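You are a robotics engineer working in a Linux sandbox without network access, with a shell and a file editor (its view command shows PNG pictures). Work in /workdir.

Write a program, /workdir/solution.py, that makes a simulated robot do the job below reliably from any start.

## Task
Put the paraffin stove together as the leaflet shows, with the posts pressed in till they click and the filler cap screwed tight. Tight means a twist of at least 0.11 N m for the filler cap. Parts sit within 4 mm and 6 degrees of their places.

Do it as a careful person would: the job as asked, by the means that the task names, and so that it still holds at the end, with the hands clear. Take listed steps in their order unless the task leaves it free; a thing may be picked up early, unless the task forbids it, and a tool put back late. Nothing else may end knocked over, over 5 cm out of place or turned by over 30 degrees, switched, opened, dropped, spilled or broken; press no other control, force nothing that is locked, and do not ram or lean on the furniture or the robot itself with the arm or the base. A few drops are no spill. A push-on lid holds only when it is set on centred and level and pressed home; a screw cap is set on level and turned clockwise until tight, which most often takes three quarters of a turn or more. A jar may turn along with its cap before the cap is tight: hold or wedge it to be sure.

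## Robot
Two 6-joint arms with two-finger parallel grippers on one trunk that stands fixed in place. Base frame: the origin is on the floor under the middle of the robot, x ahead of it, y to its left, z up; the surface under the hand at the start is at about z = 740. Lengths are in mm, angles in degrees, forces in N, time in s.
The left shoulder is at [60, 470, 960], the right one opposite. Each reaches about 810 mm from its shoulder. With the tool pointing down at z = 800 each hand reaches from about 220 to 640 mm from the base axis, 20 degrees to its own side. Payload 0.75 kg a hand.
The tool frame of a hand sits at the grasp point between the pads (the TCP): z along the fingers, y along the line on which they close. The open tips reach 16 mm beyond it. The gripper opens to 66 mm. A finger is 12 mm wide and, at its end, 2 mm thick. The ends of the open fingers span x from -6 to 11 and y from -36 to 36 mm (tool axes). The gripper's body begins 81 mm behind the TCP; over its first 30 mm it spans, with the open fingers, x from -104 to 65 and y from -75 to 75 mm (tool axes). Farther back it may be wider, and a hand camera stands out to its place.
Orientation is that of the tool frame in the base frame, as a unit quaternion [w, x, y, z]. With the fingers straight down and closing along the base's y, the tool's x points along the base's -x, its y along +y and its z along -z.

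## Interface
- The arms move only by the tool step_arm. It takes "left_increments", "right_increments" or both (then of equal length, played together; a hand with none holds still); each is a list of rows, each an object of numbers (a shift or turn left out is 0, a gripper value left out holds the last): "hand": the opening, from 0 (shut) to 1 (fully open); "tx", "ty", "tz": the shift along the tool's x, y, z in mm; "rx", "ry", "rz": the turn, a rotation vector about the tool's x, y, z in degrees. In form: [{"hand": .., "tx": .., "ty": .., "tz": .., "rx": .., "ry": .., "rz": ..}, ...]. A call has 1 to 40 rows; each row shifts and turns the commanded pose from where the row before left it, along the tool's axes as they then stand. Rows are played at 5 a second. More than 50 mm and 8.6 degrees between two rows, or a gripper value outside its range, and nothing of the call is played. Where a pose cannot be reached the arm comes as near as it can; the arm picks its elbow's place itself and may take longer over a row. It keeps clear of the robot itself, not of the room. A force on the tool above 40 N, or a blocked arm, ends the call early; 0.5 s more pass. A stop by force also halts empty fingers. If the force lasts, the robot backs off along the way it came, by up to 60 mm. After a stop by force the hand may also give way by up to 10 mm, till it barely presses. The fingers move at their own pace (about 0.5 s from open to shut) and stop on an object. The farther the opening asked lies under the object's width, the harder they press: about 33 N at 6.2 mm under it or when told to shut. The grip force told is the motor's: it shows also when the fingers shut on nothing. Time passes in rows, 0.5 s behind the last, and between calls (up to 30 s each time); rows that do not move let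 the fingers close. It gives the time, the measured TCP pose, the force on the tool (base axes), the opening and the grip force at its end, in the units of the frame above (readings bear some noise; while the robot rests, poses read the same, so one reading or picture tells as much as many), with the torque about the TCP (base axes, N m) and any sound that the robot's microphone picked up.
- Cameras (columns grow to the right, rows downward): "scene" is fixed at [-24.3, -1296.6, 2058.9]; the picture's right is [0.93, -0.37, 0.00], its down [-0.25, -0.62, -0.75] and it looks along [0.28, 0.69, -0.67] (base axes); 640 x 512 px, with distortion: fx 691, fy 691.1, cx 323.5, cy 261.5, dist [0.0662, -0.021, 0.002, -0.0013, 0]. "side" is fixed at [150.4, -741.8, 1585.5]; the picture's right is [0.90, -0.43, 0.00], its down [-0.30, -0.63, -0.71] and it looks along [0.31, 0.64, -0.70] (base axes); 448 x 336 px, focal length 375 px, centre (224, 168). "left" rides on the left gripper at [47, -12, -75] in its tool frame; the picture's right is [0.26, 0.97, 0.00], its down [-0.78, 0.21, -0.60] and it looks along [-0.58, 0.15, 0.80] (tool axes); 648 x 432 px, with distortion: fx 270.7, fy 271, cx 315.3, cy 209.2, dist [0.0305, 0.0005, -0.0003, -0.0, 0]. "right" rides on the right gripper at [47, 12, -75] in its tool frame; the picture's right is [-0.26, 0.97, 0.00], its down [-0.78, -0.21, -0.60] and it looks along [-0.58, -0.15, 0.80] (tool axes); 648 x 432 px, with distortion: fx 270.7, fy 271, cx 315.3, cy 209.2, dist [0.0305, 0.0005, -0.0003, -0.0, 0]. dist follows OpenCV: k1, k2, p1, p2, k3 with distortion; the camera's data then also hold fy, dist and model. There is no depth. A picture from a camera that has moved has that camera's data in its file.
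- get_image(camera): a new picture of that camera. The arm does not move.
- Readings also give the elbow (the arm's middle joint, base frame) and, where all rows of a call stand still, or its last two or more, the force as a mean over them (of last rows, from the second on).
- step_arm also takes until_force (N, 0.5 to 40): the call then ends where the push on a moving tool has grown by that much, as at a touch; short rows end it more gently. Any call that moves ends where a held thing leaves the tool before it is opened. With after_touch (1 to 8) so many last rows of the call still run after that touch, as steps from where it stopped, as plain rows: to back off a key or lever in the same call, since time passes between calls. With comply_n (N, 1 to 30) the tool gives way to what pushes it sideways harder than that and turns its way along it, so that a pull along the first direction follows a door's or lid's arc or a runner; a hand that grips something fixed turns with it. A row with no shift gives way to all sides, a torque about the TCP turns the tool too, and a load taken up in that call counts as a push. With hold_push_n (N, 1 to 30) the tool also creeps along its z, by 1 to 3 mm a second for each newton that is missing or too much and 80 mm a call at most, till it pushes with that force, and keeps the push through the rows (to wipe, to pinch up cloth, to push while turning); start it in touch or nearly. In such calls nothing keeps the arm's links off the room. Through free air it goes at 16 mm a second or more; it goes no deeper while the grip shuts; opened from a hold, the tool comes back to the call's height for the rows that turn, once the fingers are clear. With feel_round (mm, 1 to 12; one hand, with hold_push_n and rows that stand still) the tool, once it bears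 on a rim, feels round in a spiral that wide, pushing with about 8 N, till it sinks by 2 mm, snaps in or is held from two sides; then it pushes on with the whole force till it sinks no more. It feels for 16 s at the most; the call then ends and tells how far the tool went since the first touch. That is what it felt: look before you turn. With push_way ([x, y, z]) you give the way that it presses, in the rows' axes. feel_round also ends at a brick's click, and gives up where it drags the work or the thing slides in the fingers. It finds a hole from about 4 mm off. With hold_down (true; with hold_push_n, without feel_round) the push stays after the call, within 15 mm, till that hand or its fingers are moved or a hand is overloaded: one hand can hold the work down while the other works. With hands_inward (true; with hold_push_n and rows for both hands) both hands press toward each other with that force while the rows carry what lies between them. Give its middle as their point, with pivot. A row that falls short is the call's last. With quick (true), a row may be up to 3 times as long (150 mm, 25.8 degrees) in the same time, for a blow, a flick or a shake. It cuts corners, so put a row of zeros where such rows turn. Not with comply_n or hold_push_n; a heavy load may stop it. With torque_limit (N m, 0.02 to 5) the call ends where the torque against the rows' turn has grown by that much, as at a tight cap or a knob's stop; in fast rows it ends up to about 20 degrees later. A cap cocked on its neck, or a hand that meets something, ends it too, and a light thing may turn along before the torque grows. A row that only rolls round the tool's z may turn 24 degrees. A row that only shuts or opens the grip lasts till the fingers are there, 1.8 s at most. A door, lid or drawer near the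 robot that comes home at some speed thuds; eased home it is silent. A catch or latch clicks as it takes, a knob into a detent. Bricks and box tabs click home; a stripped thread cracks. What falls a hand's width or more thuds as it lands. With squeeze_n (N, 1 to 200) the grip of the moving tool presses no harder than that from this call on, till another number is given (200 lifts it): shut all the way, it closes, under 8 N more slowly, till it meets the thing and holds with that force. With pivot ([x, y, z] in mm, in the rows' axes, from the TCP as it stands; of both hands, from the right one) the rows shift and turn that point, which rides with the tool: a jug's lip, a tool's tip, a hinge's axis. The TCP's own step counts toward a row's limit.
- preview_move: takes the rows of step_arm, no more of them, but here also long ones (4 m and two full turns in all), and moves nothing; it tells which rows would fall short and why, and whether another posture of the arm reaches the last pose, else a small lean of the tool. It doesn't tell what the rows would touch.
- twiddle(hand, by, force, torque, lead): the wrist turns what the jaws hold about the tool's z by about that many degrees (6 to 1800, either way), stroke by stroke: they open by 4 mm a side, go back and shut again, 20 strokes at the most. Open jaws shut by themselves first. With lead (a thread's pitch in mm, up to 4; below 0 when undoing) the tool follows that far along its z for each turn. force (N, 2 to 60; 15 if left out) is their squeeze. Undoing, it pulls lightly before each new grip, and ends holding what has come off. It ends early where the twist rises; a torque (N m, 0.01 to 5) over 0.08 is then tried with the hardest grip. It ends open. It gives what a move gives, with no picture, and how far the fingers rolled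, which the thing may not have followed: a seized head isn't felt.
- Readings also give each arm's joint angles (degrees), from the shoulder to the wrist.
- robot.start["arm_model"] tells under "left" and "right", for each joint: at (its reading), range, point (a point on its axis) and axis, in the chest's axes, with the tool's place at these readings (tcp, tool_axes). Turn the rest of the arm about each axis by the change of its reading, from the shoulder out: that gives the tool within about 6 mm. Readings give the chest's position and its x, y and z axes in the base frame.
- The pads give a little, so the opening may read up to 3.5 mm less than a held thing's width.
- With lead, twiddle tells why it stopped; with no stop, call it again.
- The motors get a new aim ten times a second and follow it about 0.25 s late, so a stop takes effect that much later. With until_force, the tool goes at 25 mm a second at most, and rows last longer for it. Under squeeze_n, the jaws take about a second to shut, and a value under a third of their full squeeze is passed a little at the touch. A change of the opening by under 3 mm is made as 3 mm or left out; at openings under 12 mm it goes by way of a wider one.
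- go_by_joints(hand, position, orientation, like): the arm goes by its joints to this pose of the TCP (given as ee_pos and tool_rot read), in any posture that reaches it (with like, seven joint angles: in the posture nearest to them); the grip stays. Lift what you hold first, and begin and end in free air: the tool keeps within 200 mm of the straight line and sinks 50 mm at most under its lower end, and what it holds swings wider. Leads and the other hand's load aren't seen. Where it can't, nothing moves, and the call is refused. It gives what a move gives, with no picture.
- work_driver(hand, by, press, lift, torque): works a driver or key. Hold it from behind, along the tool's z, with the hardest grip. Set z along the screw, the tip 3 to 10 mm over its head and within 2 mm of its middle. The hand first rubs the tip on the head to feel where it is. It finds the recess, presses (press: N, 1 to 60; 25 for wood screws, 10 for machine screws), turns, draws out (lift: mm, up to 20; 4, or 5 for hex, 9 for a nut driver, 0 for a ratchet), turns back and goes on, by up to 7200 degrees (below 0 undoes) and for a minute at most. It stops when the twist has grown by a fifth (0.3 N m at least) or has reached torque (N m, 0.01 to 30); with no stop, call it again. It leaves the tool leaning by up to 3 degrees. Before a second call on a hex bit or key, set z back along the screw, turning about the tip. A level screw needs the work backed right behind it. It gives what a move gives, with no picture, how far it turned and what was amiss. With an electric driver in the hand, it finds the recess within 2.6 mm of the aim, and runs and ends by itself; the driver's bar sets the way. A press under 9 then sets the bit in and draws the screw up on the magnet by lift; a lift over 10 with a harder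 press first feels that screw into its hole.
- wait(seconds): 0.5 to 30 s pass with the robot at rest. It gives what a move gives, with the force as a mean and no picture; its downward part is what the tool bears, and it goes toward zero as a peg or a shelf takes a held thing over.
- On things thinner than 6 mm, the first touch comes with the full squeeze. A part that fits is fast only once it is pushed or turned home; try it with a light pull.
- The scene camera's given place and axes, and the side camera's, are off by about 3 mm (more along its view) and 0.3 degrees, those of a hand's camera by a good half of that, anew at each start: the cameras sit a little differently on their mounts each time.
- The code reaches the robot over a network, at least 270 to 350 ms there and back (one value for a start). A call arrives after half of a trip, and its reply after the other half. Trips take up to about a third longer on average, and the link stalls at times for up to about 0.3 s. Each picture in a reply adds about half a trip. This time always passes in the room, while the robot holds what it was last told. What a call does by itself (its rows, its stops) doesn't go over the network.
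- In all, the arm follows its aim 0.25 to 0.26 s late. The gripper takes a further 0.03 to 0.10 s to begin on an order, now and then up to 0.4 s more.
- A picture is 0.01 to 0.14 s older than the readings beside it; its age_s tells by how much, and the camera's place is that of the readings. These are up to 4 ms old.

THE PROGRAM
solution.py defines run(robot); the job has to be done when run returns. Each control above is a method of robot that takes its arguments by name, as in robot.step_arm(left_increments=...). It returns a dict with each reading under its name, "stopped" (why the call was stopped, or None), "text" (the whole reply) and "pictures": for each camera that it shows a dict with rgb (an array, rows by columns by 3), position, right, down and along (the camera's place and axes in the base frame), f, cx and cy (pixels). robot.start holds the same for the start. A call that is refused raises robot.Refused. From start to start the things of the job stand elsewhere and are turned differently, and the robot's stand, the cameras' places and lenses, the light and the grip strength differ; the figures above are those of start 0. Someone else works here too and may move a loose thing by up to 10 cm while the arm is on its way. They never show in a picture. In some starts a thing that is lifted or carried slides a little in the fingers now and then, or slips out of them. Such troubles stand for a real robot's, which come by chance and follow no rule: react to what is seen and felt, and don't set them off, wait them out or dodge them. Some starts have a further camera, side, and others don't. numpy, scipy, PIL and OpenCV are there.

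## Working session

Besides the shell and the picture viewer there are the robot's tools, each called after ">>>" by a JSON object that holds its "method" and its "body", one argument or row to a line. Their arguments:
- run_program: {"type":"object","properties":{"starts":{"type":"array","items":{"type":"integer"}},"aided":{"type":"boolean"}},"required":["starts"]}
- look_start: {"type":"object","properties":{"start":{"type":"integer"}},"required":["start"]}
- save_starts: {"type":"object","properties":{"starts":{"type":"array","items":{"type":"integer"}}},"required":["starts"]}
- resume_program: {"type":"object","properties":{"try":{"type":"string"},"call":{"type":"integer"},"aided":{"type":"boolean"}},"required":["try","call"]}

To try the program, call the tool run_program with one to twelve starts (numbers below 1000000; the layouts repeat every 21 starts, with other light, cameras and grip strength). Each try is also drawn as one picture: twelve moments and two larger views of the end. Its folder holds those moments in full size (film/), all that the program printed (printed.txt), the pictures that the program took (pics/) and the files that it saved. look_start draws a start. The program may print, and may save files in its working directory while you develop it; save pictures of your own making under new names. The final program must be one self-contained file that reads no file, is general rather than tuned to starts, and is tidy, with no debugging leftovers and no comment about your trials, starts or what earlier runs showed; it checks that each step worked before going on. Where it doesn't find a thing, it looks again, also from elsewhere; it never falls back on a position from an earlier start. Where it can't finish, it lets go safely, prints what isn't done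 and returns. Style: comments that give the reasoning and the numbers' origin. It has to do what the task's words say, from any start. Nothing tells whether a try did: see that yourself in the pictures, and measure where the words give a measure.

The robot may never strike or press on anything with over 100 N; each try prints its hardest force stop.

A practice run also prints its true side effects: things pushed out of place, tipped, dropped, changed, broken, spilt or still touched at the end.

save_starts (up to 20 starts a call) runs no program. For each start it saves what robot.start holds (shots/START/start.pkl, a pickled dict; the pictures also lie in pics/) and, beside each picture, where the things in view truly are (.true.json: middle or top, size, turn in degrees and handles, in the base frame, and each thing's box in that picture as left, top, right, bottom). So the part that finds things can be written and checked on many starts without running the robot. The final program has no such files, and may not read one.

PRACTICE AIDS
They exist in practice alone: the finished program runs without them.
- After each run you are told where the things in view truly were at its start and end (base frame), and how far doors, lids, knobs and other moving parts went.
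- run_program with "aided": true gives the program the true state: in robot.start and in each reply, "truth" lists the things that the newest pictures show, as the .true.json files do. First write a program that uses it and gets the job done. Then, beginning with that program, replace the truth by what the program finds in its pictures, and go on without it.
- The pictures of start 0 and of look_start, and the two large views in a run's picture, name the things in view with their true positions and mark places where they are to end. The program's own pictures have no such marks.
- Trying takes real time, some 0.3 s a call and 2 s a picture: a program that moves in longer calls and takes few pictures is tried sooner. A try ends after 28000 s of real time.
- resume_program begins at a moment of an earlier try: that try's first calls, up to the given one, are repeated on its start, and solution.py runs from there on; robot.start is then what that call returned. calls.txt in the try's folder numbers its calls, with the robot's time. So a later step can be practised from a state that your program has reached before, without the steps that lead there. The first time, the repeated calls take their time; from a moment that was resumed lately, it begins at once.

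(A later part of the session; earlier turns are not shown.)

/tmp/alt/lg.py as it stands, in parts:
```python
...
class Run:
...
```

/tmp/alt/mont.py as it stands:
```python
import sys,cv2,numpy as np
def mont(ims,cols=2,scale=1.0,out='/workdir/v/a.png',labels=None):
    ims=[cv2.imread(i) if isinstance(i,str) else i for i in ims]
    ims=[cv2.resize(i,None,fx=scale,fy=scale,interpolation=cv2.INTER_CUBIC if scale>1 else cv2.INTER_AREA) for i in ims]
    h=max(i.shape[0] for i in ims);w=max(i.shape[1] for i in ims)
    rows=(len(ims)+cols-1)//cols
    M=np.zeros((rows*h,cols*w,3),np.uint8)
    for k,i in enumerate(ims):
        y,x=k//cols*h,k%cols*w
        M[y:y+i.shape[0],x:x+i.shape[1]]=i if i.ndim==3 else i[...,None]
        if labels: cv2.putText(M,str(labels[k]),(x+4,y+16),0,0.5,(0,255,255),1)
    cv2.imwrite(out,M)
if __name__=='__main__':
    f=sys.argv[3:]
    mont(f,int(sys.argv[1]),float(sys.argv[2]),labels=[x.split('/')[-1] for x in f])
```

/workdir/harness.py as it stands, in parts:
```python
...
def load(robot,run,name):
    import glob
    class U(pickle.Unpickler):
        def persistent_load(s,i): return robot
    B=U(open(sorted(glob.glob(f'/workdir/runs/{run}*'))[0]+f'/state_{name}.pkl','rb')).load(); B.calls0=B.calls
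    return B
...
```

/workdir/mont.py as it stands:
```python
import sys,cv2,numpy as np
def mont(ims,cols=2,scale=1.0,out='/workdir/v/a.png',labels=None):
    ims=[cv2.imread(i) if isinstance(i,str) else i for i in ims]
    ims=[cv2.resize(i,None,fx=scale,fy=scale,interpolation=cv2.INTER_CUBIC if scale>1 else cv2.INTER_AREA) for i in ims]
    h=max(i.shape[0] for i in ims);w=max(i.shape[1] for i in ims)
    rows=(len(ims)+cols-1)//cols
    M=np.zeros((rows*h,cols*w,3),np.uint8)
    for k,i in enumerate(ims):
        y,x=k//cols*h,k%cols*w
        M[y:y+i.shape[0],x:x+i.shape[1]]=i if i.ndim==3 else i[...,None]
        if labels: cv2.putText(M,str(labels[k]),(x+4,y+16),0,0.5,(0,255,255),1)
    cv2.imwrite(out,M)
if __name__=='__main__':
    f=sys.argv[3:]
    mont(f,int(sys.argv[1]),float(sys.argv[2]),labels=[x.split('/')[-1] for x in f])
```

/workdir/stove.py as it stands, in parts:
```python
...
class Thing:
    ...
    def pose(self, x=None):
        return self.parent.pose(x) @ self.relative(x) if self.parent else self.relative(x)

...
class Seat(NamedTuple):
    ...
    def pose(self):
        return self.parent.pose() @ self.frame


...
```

```bash
cd /workdir; cat src/h_*.py; cat lg.py
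```

```text
# ---------------------------------------------------------------- the job

def leaning(place, leans):
    return [pointing(place, 0, lean) for lean in leans]


def wall_grips(radius):
    """One finger inside a tube and one outside, 15 mm deep, leaning along the wall."""
    return [grip for side in (-1, 1) for grip in leaning((0, side * radius, 82), (20, 26, 32, 38))]


def rim_grips():
    """Pinch the rim, leaning in against the plate's sag, with one of its holes right under the camera."""
    return [turn('z', 60 + side * angle) @ pointing((-114.3, 0, 2), 0, 6, 90 * side) @ shift(z=-16)
            for angle in (14, 19) for side in (-1, 1)]


def prong_grips():
    return [turn('z', 45) @ pointing((-45, 0, 30), 0, lean) for lean in (15, 25, 35)]


CAP_PART = Part([pointing((0, 0, 20), 0)], opening=50, width=32.8, squeeze=15, release=42, hover=22, entry=6, play=0.8, watch=0)
WICK_PART = Part(leaning((0, 0, 98), (32, 38, 44, 50)), opening=24, width=8, squeeze=20, release=18,
                 hover=112, entry=95, play=0.9, watch=220, stop=34)
NARROW_PART = Part(leaning((0, 0, 70), (26, 32, 38, 44)), opening=OPEN, width=57, squeeze=20, release=OPEN,
                   hover=48, entry=6, play=1.5, watch=230)
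WIDE_PART = Part(wall_grips(47), opening=22, width=3, squeeze=30, release=12, hover=100, entry=9, play=1.0, watch=230)
JACKET_PART = WIDE_PART._replace(grips=wall_grips(65), entry=7, play=1.2)
SPREADER_PART = Part(leaning((-4, 0, 28.5), (28, 34, 40)), opening=34, width=14, squeeze=20, release=26,
                     hover=24, entry=6, play=1.2, watch=230)
POST_PART = Part(leaning((0, 0, 118), (26, 32, 38, 44)), opening=26, width=10, squeeze=40, release=20,
                 hover=40, entry=18, play=0.8, watch=230, stop=-8, push=30)
PLATE_PART = Part(rim_grips(), opening=15, width=3, squeeze=200, release=12, hover=35, entry=14, play=1.2, watch=310, deep=True, heavy=True)
SUPPORT_PART = Part(prong_grips(), opening=26, width=6, squeeze=200, release=18, hover=35, entry=14, play=1.5, watch=280, heavy=True)
POST_FOOT = 55.5


class Assembly(Hands):

    def __init__(self, robot):
        super().__init__(robot)
        self.cap, self.plate = self.new('filler cap', CAP), self.new('drip plate', PLATE, 120)
        self.wicks = self.new('wick rack', rack_shape(WICK_RACK, wick_pieces, WICK_HOLES), 180)
        self.posts = self.new('post rack', rack_shape(POST_RACK, post_pieces, POST_HOLES), 180)
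        self.narrow, self.wide = self.new('narrow sleeve', NARROW), self.new('wide sleeve', WIDE)
        self.jacket, self.spreader = self.new('heat jacket', JACKET), self.new('flame spreader', SPREADER)
        self.support = self.new('pot support', SUPPORT, 90)

    def scores(self, count):  # dev
        return [round(float(x['score']), 2) for x in self.robot.fits[-count:]]  # dev

    def look_round(self):
        self.calibrate()
        self.survey(self.right, [self.narrow, self.wide, self.jacket, self.spreader, self.support])
        self.travel(self.right, self.home(self.right))
        self.survey(self.left, [self.cap, self.wicks, self.posts, self.plate])

    def place(self, arm, thing, part, x=0.0, y=0.0, z=0.0):
        self.persist(self.fit, arm, thing, part, Seat(self.tank, shift(x, y, z)))
        if thing.name in ('heat jacket', 'post', 'drip plate'):
            self.tank.marks.append(thing)

    def hold_tank(self, arm, work):
        """Press the shut fingers on the tank's shoulder, across from the neck, so that it cannot turn."""
        spots = (apply(self.tank.pose(), polar(100, angle * arm.side, 55)) for angle in (40, 55, 70, 85))
        options = [(0, pointing(spot, arm.heading(spot) + swing, lean) @ shift(z=-16.5))
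                   for spot in spots for swing in (-30, -15, 0, 15, 30) for lean in (20, 30, 40)]
        hand = np.vstack([self.other(arm).body, finger_points(42)])
        taken = np.vstack([apply(shift(z=z) @ work @ turn('z', roll), hand) for z in (0, 50) for roll in (-20, 20)])
        pose = self.best_beside(arm, options, 0, taken, [self.tank])
        self.travel(arm, shift(z=18) @ pose, width=0)
        start = arm.pose()[2, 3]  # dev
        free_force = self.touch(arm, pose[:3, 3])
        self.bear_down(arm, arm.pose()[:3, 3], free_force + 14)
        log('hold tank', arm.q.round(), start - arm.pose()[2, 3], arm.force)
        if arm.force[2] < free_force + 10:
            raise Trouble('the tank could not be held')

    def tighten_cap(self):
        """Turn in strokes of 40 degrees, which is all the room that the burner leaves the fingers."""
        arm, holder, seat = self.left, self.right, Seat(self.tank, shift(*NECK[:2], 57.3))
        grip, stroke = pointing((0, 0, 23), 0, 0, -20), np.array([0, 0, 0, 0, 0, 40])
        if self.tank.lost:
            self.find(self.tank)
        self.travel(arm, shift(z=40) @ seat.pose() @ grip, width=CAP_PART.release)
        self.hold_tank(holder, seat.pose() @ grip @ turn('z', 20))
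        self.look(arm, CAP_PART)
        arm.move(seat.pose() @ grip, speed=14)
        arm.settle(seat.pose() @ grip, 1.5)
        start, squeeze, twists, tight = arm.command, 12, [], 0
        while tight < 2 and len(twists) < 36:
            drift = arm.pose()[2, 3] - (seat.pose() @ grip)[2, 3]
            if drift > 2:
                start = start + 0.4 * drift * (arm.solve(shift(z=-1) @ arm.pose()) - arm.q)
            arm.send([arm.command, start, start, start + stroke], [CAP_PART.release, None, 0], squeeze_n=squeeze)
            twists.append(arm.torque[2])
            twist = twists[-1] - np.median(twists[:7])
            log(len(twists), twists[-1], round(twist, 2), arm.opening, (inv(seat.pose()) @ arm.pose())[:3, 3], holder.force)
            tight += twist > 0.15
            squeeze += 2 * (0.07 < twist < 0.15)
        arm.relax(CAP_PART.release)
        arm.move(shift(z=45) @ arm.pose(), speed=16)
        holder.move(shift(z=40) @ holder.pose(), speed=16)
        self.cap.put(self.tank, seat.frame, (0.5, 0.5, 3, 0.5, 0.5, 0))
        self.verify(arm, self.cap, CAP_PART, seat)

    def screw_on_cap(self):
        self.place(self.left, self.cap, CAP_PART, *NECK[:2], 64)
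        self.persist(self.tighten_cap, attempts=3)

    def draw_rod(self, rack, half, pieces, holes, name):
        """Single out the rod nearest to the left arm."""
        if rack.lost:
            self.find(rack)
        holes.sort(key=lambda hole: norm(apply(rack.pose(), hole) - self.left.base[:3, 3]))
        rod = self.new(name, Shape(pieces()))
        rod.put(rack, shift(*holes.pop(0)), (0.3, 0.3, 0.3, 0.7, 0.7, 0))
        rack.shape = rack_shape(half, pieces, holes)
        return rod

    def put_in_wicks(self):
        holes = list(WICK_HOLES)
        for tube in TUBES:
            self.place(self.left, self.draw_rod(self.wicks, WICK_RACK, wick_pieces, holes, 'wick'), WICK_PART, *tube[:2], 6)

    def put_on_burner(self):
        self.place(self.right, self.narrow, NARROW_PART, z=DECK)
        self.place(self.right, self.wide, WIDE_PART, z=DECK)
        self.place(self.right, self.jacket, JACKET_PART, z=DECK)
        self.place(self.right, self.spreader, SPREADER_PART, z=DECK + 73)

    def press_in_posts(self):
        holes = list(POST_HOLES)
        for socket in SOCKETS:
            self.place(self.left, self.draw_rod(self.posts, POST_RACK, post_pieces, holes, 'post'), POST_PART, *socket[:2], POST_FOOT)

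    def put_on_plate(self):
        self.place(self.left, self.plate, PLATE_PART, z=POST_FOOT + 122)

    def put_on_support(self):
        self.place(self.right, self.support, SUPPORT_PART, z=POST_FOOT + 125)

    def steps(self):
        return [('finding the parts', self.look_round), ('filler cap', self.screw_on_cap), ('wicks', self.put_in_wicks),
                ('sleeves, jacket and spreader', self.put_on_burner), ('posts', self.press_in_posts),
                ('drip plate', self.put_on_plate), ('pot support', self.put_on_support)]

    def clear_hands(self):
        for arm in (self.left, self.right):
            self.travel(arm, self.home(arm), width=OPEN)


def run(robot):
    job = Assembly(robot)
    steps = job.steps()
    try:
        while steps:
            steps[0][1]()
            steps.pop(0)
        print('The stove is put together.')
    except Trouble as trouble:
        print(f'Stopped, as {trouble}. Not done: {"; ".join(name for name, _ in steps)}.')
    try:
        job.persist(job.clear_hands, attempts=3)
    except Trouble as trouble:
        print(f'The hands are not clear, as {trouble}.')
import pickle,glob,cv2,numpy as np,stove as S
from mont import mont
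np.set_printoptions(precision=2,suppress=True,linewidth=200)
def rundir(r): return sorted(glob.glob(f'/workdir/runs/{r}*'))[0]
class Run:
    def __init__(s,r):
        s.d=rundir(r); D=pickle.load(open(s.d+'/log.pkl','rb')); s.log=D['log']; s.fits=D['fits']; s.D=D
        s.pc=[e for e in s.log if e[0]=='get_image']; f=sorted(glob.glob(s.d+'/pics/*.png')); s.files=f[len(f)-len(s.pc):]
    def bgr(s,n): return cv2.imread(s.files[n-1])
    def picture(s,n):
        e=s.pc[n-1]; p=dict(e[2]['pictures'][e[1]['camera']]); p['rgb']=s.bgr(n)[...,::-1].copy(); return p
    def view(s,n,free=None):
        class A:
            q=None; opening=66; belief=S.Belief(); mount=np.eye(4); mount_errors=belief.add(np.zeros(6))
            def pose(s,x=None,q=None): return S.shift(0,0,0)
        h=S.View.hide; S.View.hide=lambda *a:None; v=S.View(s.picture(n),A(),A()); S.View.hide=h
        if free is not None: v.free=np.unpackbits(free).reshape(v.free.shape).astype(np.float32)
        return v
    def show(s,f,size=420,pose=None,prior=True,full=False,draw=True):
        v=s.view(f['n'],f['free']); T=f['pose']@S.to_pose(f['change']) if pose is None else pose
        E=S.Edges(v,f['shape'],T,f['others']); E0=S.Edges(v,f['shape'],f['pose'],f['others'])
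        uv=np.vstack([E.pixels,E0.pixels]) 
        if not len(uv) or full: uv=np.array([[0,0],[648,432.]])
        c=(uv.max(0)+uv.min(0))/2; hw=max((uv.max(0)-uv.min(0)).max()/2*(1 if full else 1.1)+(0 if full else 8),35)
        k=size/2/hw; M=np.array([[k,0,size/2-k*c[0]],[0,k,size/2-k*c[1]]]); im=cv2.warpAffine(s.bgr(f['n']),M,(size,size),flags=cv2.INTER_CUBIC)
        for e,col in ([(E0,(255,255,0))] if prior else [])+[(E,(255,0,255))]:
            for u in (e.pixels@M[:,:2].T+M[:,2]) if draw else (): cv2.circle(im,(int(u[0]*16),int(u[1]*16)),13,col,-1,cv2.LINE_AA,4)
        cv2.putText(im,f"{f['n']} {f['arm'][0]} {f['name']} {f['score']:.2f}",(4,14),0,.5,(0,255,255),1); return im
```

```bash
cd /workdir; ls runs | tail -30; grep -il 'slip\|left the\|leaves' runs/*/printed.txt; grep -i -n 'slip\|left the\|leaves\|thud' runs/*/printed.txt | cut -c1-260 | head -30; grep -h '^real' runs/03[5-7]*/printed.txt; ls runs/037_start6
```

```text
013_start0
013_start4
013_start9
014_start9
015_start9
016_start9
017_start9
018_start9
019_start0
020_start0
021_start0
022_start0
023_start0
024_start0
025_start0
026_start0
027_start0
028_start0
029_start0
030_start0
031_start0
032_start0
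033_start0
034_start0
035_start2
036_start2
037_start3
037_start4
037_start5
037_start6
runs/018_start9/printed.txt
runs/020_start0/printed.txt
runs/021_start0/printed.txt
runs/023_start0/printed.txt
runs/030_start0/printed.txt
runs/031_start0/printed.txt
runs/037_start3/printed.txt
runs/037_start4/printed.txt
runs/018_start9/printed.txt:30:  [126] !! step_arm stopped in row 5 (left hand): the held thing left the tool; the commanded pose is now the measured one ['stopped in row 5 (left hand): the held thing left the tool; the commanded pose is now the measured one']
runs/019_start0/printed.txt:54:  [235] !! step_arm None ['heard: thud']
runs/019_start0/printed.txt:79:  [323] !! step_arm None ['heard: thud']
runs/020_start0/printed.txt:4:  [25] !! step_arm stopped in row 1 (left hand): the held thing left the tool; the commanded pose is now the measured one ['stopped in row 1 (left hand): the held thing left the tool; the commanded pose is now the measured one']
runs/021_start0/printed.txt:6:  [39] !! step_arm stopped in row 2 (left hand): the held thing left the tool; the commanded pose is now the measured one ['stopped in row 2 (left hand): the held thing left the tool; the commanded pose is now the measured one']
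runs/023_start0/printed.txt:4:  [9] !! step_arm stopped in row 9 (right hand): the held thing left the tool; the commanded pose is now the measured one ['stopped in row 9 (right hand): the held thing left the tool; the commanded pose is now the measured one']
runs/030_start0/printed.txt:6:  [9] !! step_arm stopped in row 7 (left hand): the held thing left the tool; the commanded pose is now the measured one ['stopped in row 7 (left hand): the held thing left the tool; the commanded pose is now the measured one']
runs/030_start0/printed.txt:7:TROUBLE stopped in row 7 (left hand): the held thing left the tool; the commanded pose is now the measured one
runs/031_start0/printed.txt:28:  [58] !! step_arm stopped in row 4 (left hand): the held thing left the tool; the commanded pose is now the measured one ['stopped in row 4 (left hand): the held thing left the tool; the commanded pose is now the measured one']
runs/031_start0/printed.txt:29:stopped in row 4 (left hand): the held thing left the tool; the commanded pose is now the measured one
runs/031_start0/printed.txt:43:  [92] !! step_arm stopped in row 4 (left hand): the held thing left the tool; the commanded pose is now the measured one ['stopped in row 4 (left hand): the held thing left the tool; the commanded pose is now the measured one']
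runs/031_start0/printed.txt:44:stopped in row 4 (left hand): the held thing left the tool; the commanded pose is now the measured one
runs/037_start3/printed.txt:123:  [391] !! step_arm stopped in row 6 (right hand): the held thing left the tool; the commanded pose is now the measured one ['stopped in row 6 (right hand): the held thing left the tool; the commanded pose is now the measured on
runs/037_start3/printed.txt:124:Trying again, as stopped in row 6 (right hand): the held thing left the tool; the commanded pose is now the measured one.
runs/037_start4/printed.txt:35:  [99] !! step_arm stopped in row 12 (left hand): the held thing left the tool; the commanded pose is now the measured one ['stopped in row 12 (left hand): the held thing left the tool; the commanded pose is now the measured one'
runs/037_start4/printed.txt:36:Trying again, as stopped in row 12 (left hand): the held thing left the tool; the commanded pose is now the measured one.
runs/037_start4/printed.txt:66:  [149] !! step_arm stopped in row 12 (left hand): the held thing left the tool; the commanded pose is now the measured one ['stopped in row 12 (left hand): the held thing left the tool; the commanded pose is now the measured one
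runs/037_start4/printed.txt:67:TROUBLE stopped in row 12 (left hand): the held thing left the tool; the commanded pose is now the measured one
real 1212s cpu 64s calls 549
real 200s cpu 9s calls 71
real 960s cpu 52s calls 403
real 476s cpu 23s calls 150
real 1661s cpu 92s calls 722
real 1256s cpu 67s calls 520
calls.txt
film
film.png
log.pkl
pics
printed.txt
solution.py
state_s0.pkl
state_s1.pkl
state_s2.pkl
state_s3.pkl
state_s4.pkl
state_s5.pkl
state_s6.pkl
```

```bash
cd /workdir; for r in 018_start9 020_start0 021_start0 023_start0; do echo "#### $r"; grep -B6 -A4 'left the tool' runs/$r/printed.txt | cut -c1-230 | head -24; done; echo; sed -n 112,140p runs/037_start3/printed.txt | cut -c1-260
```

```text
#### 018_start9
17 [1.09 0.76 0.16] 0.02 0.04 39.5 -0.08 32.0 [372.95  21.8  818.47] [-3.9  6.1  5.9]
   cap [-95.2   -0.22  57.49   1.91  -3.48   0.  ] tank [468.81  23.73   1.3 ]
18 [-0.45 -2.03 -1.33] 0.03 0.3 38.7 -0.97 32.6 [374.26  20.88 818.  ] [-0.2 -0.2  4. ]
19 [0.76 1.27 0.18] 0.01 0.15 39.3 -0.38 30.6 [371.3   21.73 816.49] [-3.5  3.8  4.4]
20 [-0.36  0.24  0.64] -0.02 0.15 39.0 -0.61 27.9 [372.25  21.63 816.02] [-4.9  3.2  5.2]
   cap [-95.2   -0.22  57.49   1.91  -3.48   0.  ] tank [468.81  23.73   1.3 ]
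  [126] !! step_arm stopped in row 5 (left hand): the held thing left the tool; the commanded pose is now the measured one ['stopped in row 5 (left hand): the held thing left the tool; the commanded pose is now the measured one']
21 [ 0.61 -1.63 -1.28] 0.01 0.04 38.7 0.0 17.0 [373.54  20.72 820.22] [-0.3  0.4  6.5]
real 224s cpu 3s calls 128
#### 020_start0
8 6.3 [0.11 0.13 0.12 0.15] 32.6 [-6.  -5.6 12.2]
12 9.9 [0.15 0.24 0.17 0.08] 30.5 [-6.  -5.6 12.2]
12 10.1 [0.11 0.06 0.09 0.05] 21.1 [-6.  -5.6 12.2]
  [25] !! step_arm stopped in row 1 (left hand): the held thing left the tool; the commanded pose is now the measured one ['stopped in row 1 (left hand): the held thing left the tool; the commanded pose is now the measured one']
18 0.5 [-0.02  0.01  0.04  0.04] 0.0 [-6.  -5.6 12.2]
25 3.2 [-0.01  0.08  0.01  0.05] 0.0 [-6.  -5.6 12.2]
33 23.2 [ 0.01  0.   -0.01  0.02] 0.0 [-6.  -5.6 12.2]
200 25.5 [ 0.04  0.01  0.01 -0.01] 0.0 [-6.  -5.6 12.2]
#### 021_start0
8 7.2 [0.17 0.13 0.11 0.13] 32.5 [-0.5, 0.5, 10.5] [552.0, -60.3, 815.3]
12 11.3 [0.19 0.22 0.23 0.21] 32.5 [-0.2, -0.6, 9.8] [552.1, -60.3, 815.3]
16 15.6 [0.3  0.24 0.33 0.29] 32.5 [-1.2, 0.5, 10.5] [552.1, -60.3, 815.3]
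20 18.1 [0.14 0.36 0.32 0.29] 29.3 [0.7, -1.8, 9.7] [555.3, -64.2, 815.2]
25 24.9 [0.36 0.34 0.11 0.02] 20.9 [3.1, -2.0, 10.1] [558.7, -68.1, 814.9]
  [39] !! step_arm stopped in row 2 (left hand): the held thing left the tool; the commanded pose is now the measured one ['stopped in row 2 (left hand): the held thing left the tool; the commanded pose is now the measured one']
33 25.1 [0.03 0.05 0.05 0.05] 0.0 [1.6, 1.2, 1.2] [556.9, -65.5, 815.1]
200 26.2 [0.02 0.04 0.04 0.01] 0.0 [-0.3, 0.8, 0.9] [556.7, -65.5, 815.1]
200 26.0 [-0.01  0.05  0.07  0.03] 0.0 [0.7, 1.3, -1.0] [556.6, -65.6, 815.1]
check filler cap [0. 0. 0. 0. 0. 0.] [0.04, 0.05]
#### 023_start0
plan narrow sleeve 12.3 38.0 [ 50.  66.  47. -16. 102. 153.] [49. 57. 46. -1. 41.  5.]
confirm [0.5]
grasp [0.78 0.29 3.88] opening 56.7
  [9] !! step_arm stopped in row 9 (right hand): the held thing left the tool; the commanded pose is now the measured one ['stopped in row 9 (right hand): the held thing left the tool; the commanded pose is now the measured one']
held narrow sleeve [0. 0. 0. 0. 0. 0.] [0.42, 0.09, 0.48, 0.1] [500.41  38.45  -3.82]
  lower -0.8,-2.4,7.5 0.0,-0.9,2.9 -0.1,-0.3,1.7 -1.1,-0.1,-2.5 -1.1,0.2,-4.5 -0.7,0.7,-6.0 -1.0,0.6,-9.0 z -3.0 tilt 0.2 [0.2 1.4 1.1]
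check narrow sleeve [ -1.84  -0.22  -4.84   0.41   0.49 150.35] [0.43, 0.11, 0.52, 0.03]
plan wide sleeve 2.4 38.0 [ 30.  62.  52. -26.  94. 136.] [44. 56. 45.  3. 42. -2.]

held heat jacket [-2.87  0.63 -0.13 -0.22 -0.48  1.81] [0.41, 0.0, 0.23, 0.34] [518.94  19.45   1.72]
held heat jacket [-3.45  0.58  0.49 -0.3  -0.59  2.12] [0.38, 0.0, 0.25, 0.14] [518.88  19.5    1.7 ]
  lower -2.4,-1.3,7.3 -2.4,-1.9,-0.2 0.8,0.1,-0.6 2.7,2.2,0.4 0.5,1.1,-1.4 0.6,1.0,-1.6/2 0.6,1.2,-1.8/2 0.9,2.1,-2.4/4 0.4,2.6,-4.6/8 z 2.4 tilt 0.6 [-3.6 -1.2  8.7]
check heat jacket [  3.87   4.25   3.9    3.44  -1.07 -21.32] [0.13, 0.65, 0.25, 0.61]
Trying again, as the heat jacket is not seated.
plan heat jacket right -3.5 41.0 [42. 54. 51.  1. 33. -2.] [42. 56. 46.  1. 39. -3.]
miss [ 1.21 -1.01  2.6 ] [-0.25 -0.18 -0.11  0.69  0.13 -0.61] [ 0.09  0.12 -0.11  0.05]
miss [ 0.51 -2.85 -1.38] [-0.28 -0.2   0.27 -0.    0.17 -0.01] [ 0.06  0.16 -0.12  0.07]
miss [ 0.72 -1.76 -0.27] [-0.37 -0.18  0.14  0.23  0.32 -0.46] [ 0.03  0.19 -0.14  0.06]
grasp [-0.12  3.16 -0.47] opening 1.7 [0.65, 0.46]
making room for right
  [391] !! step_arm stopped in row 6 (right hand): the held thing left the tool; the commanded pose is now the measured one ['stopped in row 6 (right hand): the held thing left the tool; the commanded pose is now the measured one']
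Trying again, as stopped in row 6 (right hand): the held thing left the tool; the commanded pose is now the measured one.
making room for left
plan heat jacket right -inf 20.0 [ 34.  86.   0. -11.  76.  32.] [ 48.  65.  22. -14.  77.  44.]
plan heat jacket left -inf 20.0 [-44.  86.   1.  16.  80. -42.] [-49.  60.  33.  -2.  68.  14.]
Trying again, as there is no way to handle the heat jacket.
plan heat jacket right -inf 20.0 [ 34.  86.   0. -11.  76.  32.] [ 48.  65.  22. -14.  77.  44.]
plan heat jacket left -inf 20.0 [-44.  86.   1.  16.  80. -42.] [-49.  60.  33.  -2.  68.  14.]
Trying again, as there is no way to handle the heat jacket.
plan heat jacket right -inf 20.0 [ 34.  86.   0. -11.  76.  32.] [ 48.  65.  22. -14.  77.  44.]
plan heat jacket left -inf 20.0 [-44.  86.   1.  16.  80. -42.] [-49.  60.  33.  -2.  68.  14.]
Trying again, as there is no way to handle the heat jacket.
plan heat jacket right -inf 20.0 [ 34.  86.   0. -11.  76.  32.] [ 48.  65.  22. -14.  77.  44.]
plan heat jacket left -inf 20.0 [-44.  86.   1.  16.  80. -42.] [-49.  60.  33.  -2.  68.  14.]
TROUBLE there is no way to handle the heat jacket
== saved end at call 402 t=837.6
real 960s cpu 52s calls 403
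```

```bash
cd /workdir; grep -h '^held' runs/035_start2/printed.txt runs/037_start*/printed.txt | cut -c1-130 | awk '{print}' | head -100
```

```text
held filler cap [ 0.78 -0.1  -2.35  0.17  0.03  0.  ] [0.0, 0.49, 0.37, 0.61] [506.51  28.76  -9.02]
held wick [-2.19  0.1   0.2   0.04 -0.18 -0.04] [0.47, 0.44, 0.61, 0.56] [507.66  27.19  -9.77]
held wick [-0.76 -0.04  1.47 -0.03  0.12  0.02] [0.45, 0.41, 0.65, 0.51] [507.46  27.36  -9.89]
held wick [-2.55  0.12 -1.43  0.18 -0.   -0.13] [0.45, 0.47, 0.53, 0.55] [507.49  27.34  -9.95]
held wick [-1.81 -0.11 -1.65 -0.24 -0.53  0.14] [0.46, 0.46, 0.51, 0.46] [507.44  27.34  -9.96]
held wick [-3.53 -0.01 -2.52  0.04  0.38 -0.11] [0.4, 0.48, 0.53, 0.42] [507.73  27.41  -9.96]
held wick [-1.82  0.12 -0.71  0.17  0.28 -0.1 ] [0.4, 0.44, 0.45, 0.51] [507.95  27.55  -9.87]
held wick [-1.86 -0.01 -0.93 -0.03 -0.55  0.03] [0.39, 0.47, 0.56, 0.56] [508.01  27.64  -9.92]
held wick [-1.66  0.2  -1.16  0.39  0.12 -0.24] [0.35, 0.45, 0.6, 0.65] [508.06  27.88  -9.9 ]
held narrow sleeve [-0.75  0.   -0.79 -0.15  0.28  0.11] [0.34, 0.43, 0.3, 0.39] [508.59  27.91  -9.96]
held narrow sleeve [-0.81  0.01 -0.84 -0.21  0.15  0.13] [0.35, 0.39, 0.35, 0.34] [508.83  27.91  -9.95]
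held wide sleeve [-1.39  0.45  0.66 -0.27 -4.62 -0.51] [0.35, 0.0, 0.21, 0.38] [509.08  27.71  -9.92]
held wide sleeve [-1.04  0.39  1.25 -0.39 -7.9  -0.37] [0.34, 0.43, 0.31, 0.43] [508.99  27.64  -9.94]
held heat jacket [-2.93  0.18  0.47 -0.84 -0.54  2.36] [0.41, 0.0, 0.23, 0.41] [508.92  28.05  -9.95]
held heat jacket [-3.04  0.15  0.19 -1.02 -0.62  2.46] [0.38, 0.31, 0.25, 0.16] [509.06  28.01  -9.95]
held flame spreader [-1.04 -0.9  -0.8  -1.41 -1.46  1.44] [0.33, 0.0, 0.26, 0.17] [509.26  28.5   -9.96]
held post [-2.44  0.27  0.63  0.1   1.18 -0.14] [0.36, 0.0, 0.7, 0.42] [508.94  28.6   -9.95]
held post [-0.11  0.01 -0.99 -0.1  -0.22  0.05] [0.33, 0.4, 0.54, 0.6] [508.99  28.45  -9.75]
held post [-1.42  0.06 -0.89  0.1  -0.36 -0.05] [0.24, 0.46, 0.62, 0.64] [509.47  27.98  -9.83]
held drip plate [ 2.67 -0.23  0.56 -2.33  0.56 -2.85] [0.24, 0.32, 0.3, 0.44] [510.09  27.69  -9.64]
held drip plate [ 2.71 -0.35  0.03 -3.69  1.06 -3.04] [0.24, 0.4, 0.28, 0.35] [510.26  27.69  -9.63]
held drip plate [ 2.58 -0.44  0.4  -4.09  1.95 -3.09] [0.25, 0.44, 0.3, 0.4] [510.42  27.72  -9.62]
held drip plate [ 3.49 -0.52  0.55 -4.06 -2.25 -3.24] [0.25, 0.49, 0.22, 0.36] [510.33  27.68  -9.6 ]
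held drip plate [ 3.63 -0.56  0.86 -4.02 -6.4  -3.54] [0.25, 0.36, 0.23, 0.41] [510.11  27.61  -9.56]
held drip plate [  4.41  -0.59   1.19  -3.72 -10.67  -3.56] [0.25, 0.31, 0.24, 0.42] [510.02  27.49  -9.39]
held filler cap [ 0.69  0.08 -1.95  0.06 -0.13  0.01] [0.0, 0.57, 0.36, 0.69] [518.17  20.21   1.45]
held wick [-0.51  0.34  0.89  0.24  0.21 -0.14] [0.47, 0.47, 0.57, 0.59] [518.26  19.49   1.64]
held wick [ 0.6   0.24  1.51  0.07 -0.12 -0.03] [0.47, 0.44, 0.4, 0.56] [517.94  19.63   1.57]
held wick [ 0.5   0.27  1.68  0.18  0.17 -0.1 ] [0.46, 0.43, 0.51, 0.6] [518.05  19.65   1.53]
held wick [-3.47  0.26 -1.95  0.56  0.13 -0.5 ] [0.47, 0.42, 0.36, 0.5] [517.91  19.74   1.65]
held wick [-3.3   0.31 -2.92  0.33 -0.65 -0.12] [0.43, 0.47, 0.35, 0.52] [517.92  19.8    1.65]
held wick [-1.47  0.26 -1.34  0.1   0.57 -0.09] [0.41, 0.5, 0.37, 0.35] [518.11  19.98   1.61]
held wick [-3.01  0.16 -2.4   0.11 -0.48 -0.08] [0.36, 0.43, 0.36, 0.47] [518.1   20.14   1.67]
held wick [-2.79  0.11 -1.3   0.25 -0.97 -0.16] [0.35, 0.45, 0.59, 0.55] [518.26  20.01   1.62]
held wick [-1.81  0.08 -0.8   0.1   0.4  -0.07] [0.39, 0.53, 0.58, 0.51] [518.22  19.8    1.58]
held narrow sleeve [-0.26  0.79 -1.07  0.08  0.14 -0.22] [0.37, 0.57, 0.29, 0.36] [518.16  19.46   1.66]
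held narrow sleeve [-0.18  0.8  -1.12  0.05  0.12 -0.22] [0.38, 0.54, 0.27, 0.35] [518.29  19.56   1.7 ]
held wide sleeve [-1.63  1.17  0.17  1.39 -4.   -1.28] [0.36, 0.0, 0.15, 0.41] [518.6   19.39   1.61]
held wide sleeve [-1.58  1.17  0.41  1.31 -4.26 -1.35] [0.35, 0.43, 0.26, 0.38] [518.61  19.25   1.6 ]
held heat jacket [-2.87  0.63 -0.13 -0.22 -0.48  1.81] [0.41, 0.0, 0.23, 0.34] [518.94  19.45   1.72]
held heat jacket [-3.45  0.58  0.49 -0.3  -0.59  2.12] [0.38, 0.0, 0.25, 0.14] [518.88  19.5    1.7 ]
held filler cap [ 1.01  0.03 -1.32  0.14  1.22  0.  ] [0.0, 0.58, 0.42, 0.72] [493.85  16.41   3.11]
held filler cap [ 0.68 -0.04 -2.21  0.04  0.06  0.  ] [0.0, 0.54, 0.37, 0.65] [487.79  27.51   3.42]
held filler cap [ 0.29 -0.03 -2.13 -0.28  2.37 -0.  ] [0.37, 0.65, 0.4, 0.66] [487.95  27.15   3.5 ]
held wick [-1.37  0.23 -0.76  0.25  0.1  -0.19] [0.42, 0.44, 0.61, 0.49] [488.44  27.16   3.77]
held wick [-0.97  0.12 -0.89  0.13 -0.71 -0.08] [0.42, 0.49, 0.45, 0.46] [488.31  27.26   3.78]
held wick [-2.37  0.15 -1.08  0.29  0.69 -0.23] [0.41, 0.43, 0.39, 0.48] [487.98  27.16   3.8 ]
held wick [-4.11  0.21 -1.05 -0.04  2.65 -0.05] [0.4, 0.47, 0.37, 0.52] [488.17  27.33   3.73]
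held wick [-0.65  0.07  1.11 -0.08  0.56  0.06] [0.36, 0.45, 0.28, 0.48] [487.96  27.84   3.69]
held wick [-2.32  0.07 -1.6   0.02  0.19 -0.02] [0.33, 0.46, 0.57, 0.57] [487.88  27.99   3.66]
held wick [-2.97 -0.12 -2.36 -0.13 -0.48  0.14] [0.32, 0.47, 0.63, 0.59] [487.78  28.13   3.7 ]
held wick [-0.4  -0.05  0.5  -0.12 -0.07  0.09] [0.3, 0.54, 0.57, 0.54] [487.77  27.97   3.66]
held narrow sleeve [-0.77  0.1  -0.73  0.3  -0.03 -0.21] [0.35, 0.47, 0.28, 0.3] [488.26  28.11   3.71]
held narrow sleeve [-0.47  0.22 -1.08  0.1   0.11 -0.1 ] [0.35, 0.46, 0.26, 0.36] [488.28  28.02   3.67]
held wide sleeve [-2.13  1.15  0.39  0.54 -0.4  -1.45] [0.3, 0.0, 0.24, 0.31] [488.67  28.06   3.69]
held wide sleeve [-2.14  1.23  0.33  0.5  -0.45 -1.44] [0.31, 0.42, 0.31, 0.29] [488.73  27.96   3.66]
held heat jacket [-3.49  0.19 -0.75 -0.84 -0.67  2.15] [0.39, 0.0, 0.26, 0.25] [488.71  28.36   3.65]
held heat jacket [-3.7   0.09 -0.26 -0.97 -0.63  2.47] [0.39, 0.53, 0.25, 0.13] [488.8   28.28   3.64]
held flame spreader [-4.55 -0.35  1.05 -2.46 -0.22  2.13] [0.22, 0.48, 0.21, 0.05] [488.85  28.6    3.71]
held post [-0.64  0.21 -1.58 -0.03 -0.73  0.04] [0.15, 0.0, 0.58, 0.32] [488.28  28.49   3.55]
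held post [ 0.    0.23 -0.98  0.35 -0.31 -0.18] [0.0, 0.0, 0.58, 0.63] [488.17  28.28   3.8 ]
held post [ 0.18 -0.27 -1.66 -0.74 -0.94  0.78] [0.0, 0.0, 0.59, 0.5] [488.67  28.56   3.66]
held drip plate [ 1.21  0.7   1.16 -4.65 -0.19  0.96] [0.02, 0.0, 0.32, 0.18] [487.35  35.96   3.79]
held drip plate [ 1.5   0.69  0.81 -4.1   0.41  1.25] [0.01, 0.0, 0.32, 0.1] [486.73  36.47   4.07]
held filler cap [ 0.39  0.33 -0.92 -0.07 -0.31 -0.02] [0.0, 0.62, 0.43, 0.65] [468.82  37.41  -2.44]
held wick [-1.09  0.51  0.35  0.36 -0.03 -0.21] [0.48, 0.45, 0.42, 0.53] [469.69  38.1   -3.13]
held wick [-0.27  0.31  1.11  0.16  0.34 -0.07] [0.48, 0.43, 0.31, 0.5] [469.79  37.99  -3.16]
held wick [-1.14  0.22 -0.9  -0.06 -1.39  0.05] [0.46, 0.45, 0.26, 0.57] [470.19  37.9   -3.12]
held wick [-2.07  0.3  -1.77  0.19  0.51 -0.05] [0.45, 0.49, 0.36, 0.49] [470.1   37.97  -3.16]
held wick [-2.49  0.17 -1.13  0.22  0.9  -0.2 ] [0.43, 0.51, 0.44, 0.35] [470.35  38.18  -3.17]
held wick [-2.89  0.21 -2.05 -0.07  0.27 -0.01] [0.41, 0.42, 0.44, 0.5] [470.21  38.1   -3.15]
held wick [ 0.02  0.1   0.9  -0.04 -0.23  0.04] [0.38, 0.47, 0.5, 0.5] [470.08  38.09  -3.18]
held wick [-1.76  0.21 -1.51  0.09  0.03 -0.09] [0.4, 0.48, 0.48, 0.62] [470.09  38.3   -3.27]
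held narrow sleeve [ 0.48  0.37 -1.67  0.01 -0.11 -0.  ] [0.35, 0.5, 0.25, 0.37] [470.35  38.26  -3.12]
held narrow sleeve [ 0.42  0.37 -1.69  0.03 -0.22 -0.  ] [0.35, 0.51, 0.31, 0.4] [470.45  38.27  -3.13]
held wide sleeve [-0.26  0.61  0.19 -0.16 -7.78 -0.07] [0.29, 0.0, 0.18, 0.47] [470.66  38.31  -3.13]
held wide sleeve [-0.37  0.64  0.34 -0.09 -7.88 -0.01] [0.31, 0.42, 0.26, 0.39] [470.56  38.52  -3.21]
held heat jacket [-1.82  0.49  0.96 -0.46 -0.57  1.52] [0.41, 0.0, 0.24, 0.4] [470.96  38.74  -3.12]
held heat jacket [-1.79  0.47  1.   -0.6  -0.54  1.66] [0.39, 0.73, 0.22, 0.21] [470.98  38.6   -3.16]
held flame spreader [-0.19 -0.05 -1.39 -0.07  0.34  0.14] [0.31, 0.55, 0.18, 0.33] [470.76  39.01  -3.15]
held post [-0.97  0.23  0.22  0.13  0.41 -0.04] [0.21, 0.0, 0.5, 0.72] [470.32  38.98  -3.37]
held post [-1.04  0.23 -0.47  0.45  0.45 -0.21] [0.0, 0.0, 0.46, 0.55] [470.88  38.58  -3.4 ]
held post [-1.97  0.21 -0.8   0.04 -0.05 -0.02] [0.34, 0.0, 0.49, 0.55] [471.31  38.88  -3.36]
held drip plate [-1.88  0.06  0.65 -0.03 -0.51 -2.25] [0.45, 0.0, 0.32, 0.33] [470.88  38.73  -3.38]
held drip plate [-2.3   0.03 -1.86  0.39  0.43 -2.35] [0.49, 0.0, 0.07, 0.23] [471.09  38.95  -3.39]
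held pot support [ 0.35  0.34  1.51  0.3  -0.64  0.13] [0.44, 0.52, 0.29, 0.07] [471.01  38.73  -3.23]
held pot support [ 0.67  0.55  1.    0.43 -0.88  0.15] [0.43, 0.27, 0.26, 0.16] [471.21  38.83  -3.25]
```

```bash
cd /workdir; python3 - <<'E'
from lg import *
for run,k in (('023_start0',9),('037_start3',391)):
    r=Run(run)
    for i in range(k-4,k+3):
        n,kw,rep=r.log[i]
        print(i,n,rep.get('t'),rep.get('right_ee_pos'),rep.get('right_opening'),rep.get('right_grasp_force'),len(kw.get('right_increments',[])),{a:b for a,b in kw.items() if 'incr' not in a},rep.get('heard'))
    print(r.log[k][2]['text'])
E
ls runs/023_start0/pics | tail; ls runs/023_start0/film
```

```text
5 get_image None None None None 0 {'camera': 'right'} None
6 step_arm 676.4 [384.9, -169.2, 805.9] 65.9 0.1 7 {} None
7 step_arm 678.1 [385.6, -168.7, 807.5] 65.9 0.1 4 {} None
8 step_arm 679.8 [385.7, -168.5, 807.8] 56.7 12.5 1 {'squeeze_n': 15} None
9 step_arm 682.2 [384.9, -169.4, 853.4] 48.9 0.0 9 {} None
10 go_by_joints 683.3 [385.0, -169.4, 853.6] 24.9 0.1 0 {'hand': 'right', 'position': [np.float64(387.3740180479842), np.float64(-168.47950141509205), np.float64(864.4936611113659)], 'orientation': [np.float64(0.19225766609700962), np.float64(0.7226427615696277), np.float64(0.6068614215104594), np.float64(-0.2693392731486767)], 'like': [49.8, 51.0, 0.0, 57.5, -16.4, 107.7, 149.8]} None
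11 step_arm 692.3 [500.5, 31.3, 933.4] 0.0 22.7 39 {} None
t: 682.2
left_ee_pos: [358.3, 165.2, 1007.0]
left_tool_rot: [0.238, 0.317, 0.908, -0.134]
left_ft_force: [-1.2, -0.3, -0.9]
left_wrist_torque: [-0.01, -0.01, -0.03]
left_opening: 65.9
left_grasp_force: 0.1
left_joint angles: [44.6, -4.7, 0.0, 111.5, 3.3, 41.7, 4.2]
left_elbow: [85.0, 446.0, 1264.0]
right_ee_pos: [384.9, -169.4, 853.4]
right_tool_rot: [0.194, 0.72, 0.605, -0.279]
right_ft_force: [0.8, 2.2, -2.0]
right_wrist_torque: [0.06, -0.01, -0.03]
right_opening: 48.9
right_grasp_force: 0.0
right_joint angles: [49.8, 51.0, 0.0, 57.5, -16.4, 107.7, 149.8]
right_elbow: [234.9, -263.0, 1101.9]
right joints allow a turn about the tool's z of: [20.0, -320.0]
chest position: [-0.0, 0.1, 960.2]
chest axes: [[1.0, 0.0, 0.0], [0.0, 1.0, 0.0], [0.0, 0.0, 1.0]]
stopped in row 9 (right hand): the held thing left the tool; the commanded pose is now the measured one
387 step_arm 803.7 [561.6, -23.5, 918.8] 21.8 0.1 4 {} None
388 step_arm 805.0 [558.6, -19.5, 919.6] 1.7 32.9 1 {'squeeze_n': 30} None
389 step_arm 807.7 [557.0, -17.3, 964.7] 1.7 33.1 9 {} None
390 step_arm 811.7 [556.4, -17.2, 964.2] 1.7 33.1 0 {} None
391 step_arm 814.1 [560.2, -21.6, 1015.8] 0.0 25.8 6 {} None
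392 wait 816.0 [560.2, -21.6, 1015.7] 0.0 25.7 0 {'seconds': 1} None
393 go_by_joints 817.1 [560.2, -21.6, 1015.7] 0.0 26.1 0 {'hand': 'left', 'position': [np.float64(328.89354007349243), np.float64(346.06276624559894), np.float64(1039.8022508495756)], 'orientation': [np.float64(0.13648008504651118), np.float64(0.24973100898623982), np.float64(0.9585612779196401), np.float64(-0.012957083370821338)], 'like': [25.7, -21.3, 0.0, 117.7, -1.7, 68.9, -3.3]} None
t: 814.1
left_ee_pos: [328.3, 346.7, 1034.7]
left_tool_rot: [0.129, 0.251, 0.959, -0.011]
left_ft_force: [0.2, 0.2, 0.1]
left_wrist_torque: [0.03, 0.09, 0.0]
left_opening: 66.1
left_grasp_force: 0.0
left_joint angles: [25.7, -21.3, 0.0, 117.7, -1.7, 68.9, -3.3]
left_elbow: [12.0, 493.1, 1260.8]
right_ee_pos: [560.2, -21.6, 1015.8]
right_tool_rot: [0.315, -0.353, 0.873, 0.116]
right_ft_force: [0.8, 1.6, 0.1]
right_wrist_torque: [-0.05, 0.04, 0.03]
right_opening: 0.0
right_grasp_force: 25.8
right_joint angles: [41.8, 42.7, 0.0, 41.4, 0.3, 56.7, -2.3]
right_elbow: [243.9, -305.1, 1140.0]
right joints allow a turn about the tool's z of: [170.0, -170.0]
chest position: [0.1, -0.1, 960.0]
chest axes: [[1.0, 0.0, 0.0], [0.0, 1.0, 0.0], [0.0, 0.0, 1.0]]
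stopped in row 6 (right hand): the held thing left the tool; the commanded pose is now the measured one
416_left.json
416_left.png
417_right.json
417_right.png
430_left.json
430_left.png
431_right.json
431_right.png
435_right.json
435_right.png
00_658s.png
01_658s.png
02_693s.png
03_693s.png
04_693s.png
05_732s.png
06_732s.png
07_772s.png
08_772s.png
09_772s.png
10_784s.png
11_784s.png
```

```bash
cd /workdir; cat lib_true.py | head -30; ls shots | tr '\n' ' '; python3 - <<'E'
import harness as H,glob,json,numpy as np,stove as S
np.set_printoptions(precision=1,suppress=True,linewidth=200)
for run,st in (('035_start2',2),('037_start3',3),('037_start4',4),('037_start5',5),('037_start6',6)):
    B=H.load(None,run,'s0')
    f=glob.glob(f'shots/{st}/pics/*scene*.true.json')[0]; T=json.load(open(f))
    if st==2: print(T if not isinstance(T,list) else T[:3])
    print(run,[(t.name,t.pose()[:2,3].round(0).tolist()) for t in B.things if t.parent])
E
```

```text
import json,glob,pickle,numpy as np
def truth(i):
    out=[]
    for f in glob.glob(f'/workdir/shots/{i}/pics/*.true.json'):
        for t in json.load(open(f))['things']:
            if not any(o['name']==t['name'] and o['centre']==t['centre'] for o in out): out.append(t)
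    return out
def start(i): return pickle.load(open(f'/workdir/shots/{i}/start.pkl','rb'))
0 1 10 11 12 13 14 15 16 17 18 19 2 20 21 22 23 24 25 26 27 28 29 3 30 31 32 33 34 35 36 37 38 39 4 5 6 7 8 9 {'time_s': 0.0, 'things': [{'name': 'stove tank', 'centre': [511.0, 29.0, 790.0], 'size': [240.0, 240.0, 101.0], 'yaw': -99.0, 'tilt': 0, 'foot_top_z': [740.0, 841.0], 'box': [273, 193, 382, 283]}, {'name': 'wick', 'centre': [552.0, 307.0, 803.0], 'size': [8.0, 8.0, 114.0], 'yaw': -91.0, 'tilt': 0, 'foot_top_z': [746.0, 860.0], 'box': [247, 281, 255, 316]}, {'name': 'wick', 'centre': [551.0, 273.0, 803.0], 'size': [8.0, 8.0, 114.0], 'yaw': -91.0, 'tilt': 0, 'foot_top_z': [746.0, 860.0], 'box': [256, 269, 264, 304]}, {'name': 'wick', 'centre': [551.0, 239.0, 803.0], 'size': [8.0, 8.0, 114.0], 'yaw': -91.0, 'tilt': 0, 'foot_top_z': [746.0, 860.0], 'box': [265, 257, 272, 292]}, {'name': 'wick', 'centre': [551.0, 205.0, 803.0], 'size': [8.0, 8.0, 114.0], 'yaw': -91.0, 'tilt': 0, 'foot_top_z': [746.0, 860.0], 'box': [273, 247, 280, 281]}, {'name': 'wick', 'centre': [588.0, 307.0, 803.0], 'size': [8.0, 8.0, 114.0], 'yaw': -91.0, 'tilt': 0, 'foot_top_z': [746.0, 860.0], 'box': [229, 275, 238, 310]}, {'name': 'wick', 'centre': [587.0, 273.0, 803.0], 'size': [8.0, 8.0, 114.0], 'yaw': -91.0, 'tilt': 0, 'foot_top_z': [746.0, 860.0], 'box': [238, 264, 247, 298]}, {'name': 'wick', 'centre': [587.0, 239.0, 803.0], 'size': [8.0, 8.0, 114.0], 'yaw': -91.0, 'tilt': 0, 'foot_top_z': [746.0, 860.0], 'box': [247, 253, 255, 287]}, {'name': 'wick', 'centre': [587.0, 205.0, 803.0], 'size': [8.0, 8.0, 114.0], 'yaw': -91.0, 'tilt': 0, 'foot_top_z': [746.0, 860.0], 'box': [256, 242, 264, 276]}, {'name': 'narrow sleeve', 'centre': [423.0, -165.0, 780.0], 'size': [58.0, 58.0, 80.0], 'yaw': -72.0, 'tilt':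 0, 'foot_top_z': [740.0, 820.0], 'box': [377, 177, 401, 215]}, {'name': 'wide sleeve', 'centre': [545.0, -336.0, 780.0], 'size': [96.0, 96.0, 80.0], 'yaw': -86.0, 'tilt': 0, 'foot_top_z': [740.0, 820.0], 'box': [346, 132, 382, 162]}, {'name': 'heat jacket', 'centre': [545.0, -197.0, 780.0], 'size': [132.0, 132.0, 80.0], 'yaw': -91.0, 'tilt': 0, 'foot_top_z': [740.0, 820.0], 'box': [321, 153, 374, 206]}, {'name': 'flame spreader', 'centre': [314.0, -152.0, 752.0], 'size': [61.0, 61.0, 24.0], 'yaw': -120.0, 'tilt': 0, 'foot_top_z': [740.0, 764.0], 'box': [418, 211, 444, 227]}, {'name': 'drip plate', 'centre': [385.0, 361.0, 748.0], 'size': [234.0, 234.0, 17.0], 'yaw': -83.0, 'tilt': 0, 'foot_top_z': [740.0, 757.0], 'box': [258, 319, 395, 438]}, {'name': 'pot support', 'centre': [358.0, -323.0, 756.0], 'size': [186.0, 186.0, 32.0], 'yaw': -95.0, 'tilt': 0, 'foot_top_z': [740.0, 772.0], 'box': [392, 162, 464, 202]}, {'name': 'post', 'centre': [605.0, 454.0, 814.0], 'size': [10.0, 10.0, 137.0], 'yaw': -97.0, 'tilt': 0, 'foot_top_z': [746.0, 883.0], 'box': [171, 323, 188, 368]}]}
035_start2 [('tank', [506.0, 29.0]), ('filler cap', [269.0, 52.0]), ('drip plate', [380.0, 362.0]), ('wick rack', [563.0, 257.0]), ('post rack', [596.0, 423.0]), ('narrow sleeve', [418.0, -164.0]), ('wide sleeve', [540.0, -333.0]), ('heat jacket', [540.0, -195.0]), ('flame spreader', [310.0, -150.0]), ('pot support', [354.0, -321.0])]
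037_start3 [('tank', [518.0, 20.0]), ('filler cap', [355.0, 95.0]), ('drip plate', [409.0, 335.0]), ('wick rack', [621.0, 240.0]), ('post rack', [616.0, 416.0]), ('narrow sleeve', [315.0, -61.0]), ('wide sleeve', [561.0, -344.0]), ('heat jacket', [561.0, -193.0]), ('flame spreader', [349.0, -157.0]), ('pot support', [352.0, -314.0])]
037_start4 [('tank', [494.0, 16.0]), ('filler cap', [310.0, 115.0]), ('drip plate', [381.0, 331.0]), ('wick rack', [588.0, 249.0]), ('post rack', [582.0, 403.0]), ('narrow sleeve', [420.0, -187.0]), ('wide sleeve', [593.0, -374.0]), ('heat jacket', [571.0, -204.0]), ('flame spreader', [326.0, -165.0]), ('pot support', [356.0, -349.0])]
037_start5 [('tank', [488.0, 28.0]), ('filler cap', [352.0, 197.0]), ('drip plate', [388.0, 351.0]), ('wick rack', [589.0, 250.0]), ('post rack', [593.0, 442.0]), ('narrow sleeve', [406.0, -160.0]), ('wide sleeve', [544.0, -385.0]), ('heat jacket', [542.0, -209.0]), ('flame spreader', [311.0, -154.0]), ('pot support', [355.0, -327.0])]
037_start6 [('tank', [469.0, 37.0]), ('filler cap', [270.0, 74.0]), ('drip plate', [394.0, 344.0]), ('wick rack', [640.0, 249.0]), ('post rack', [593.0, 417.0]), ('narrow sleeve', [411.0, -147.0]), ('wide sleeve', [535.0, -378.0]), ('heat jacket', [555.0, -208.0]), ('flame spreader', [311.0, -142.0]), ('pot support', [353.0, -320.0])]
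```

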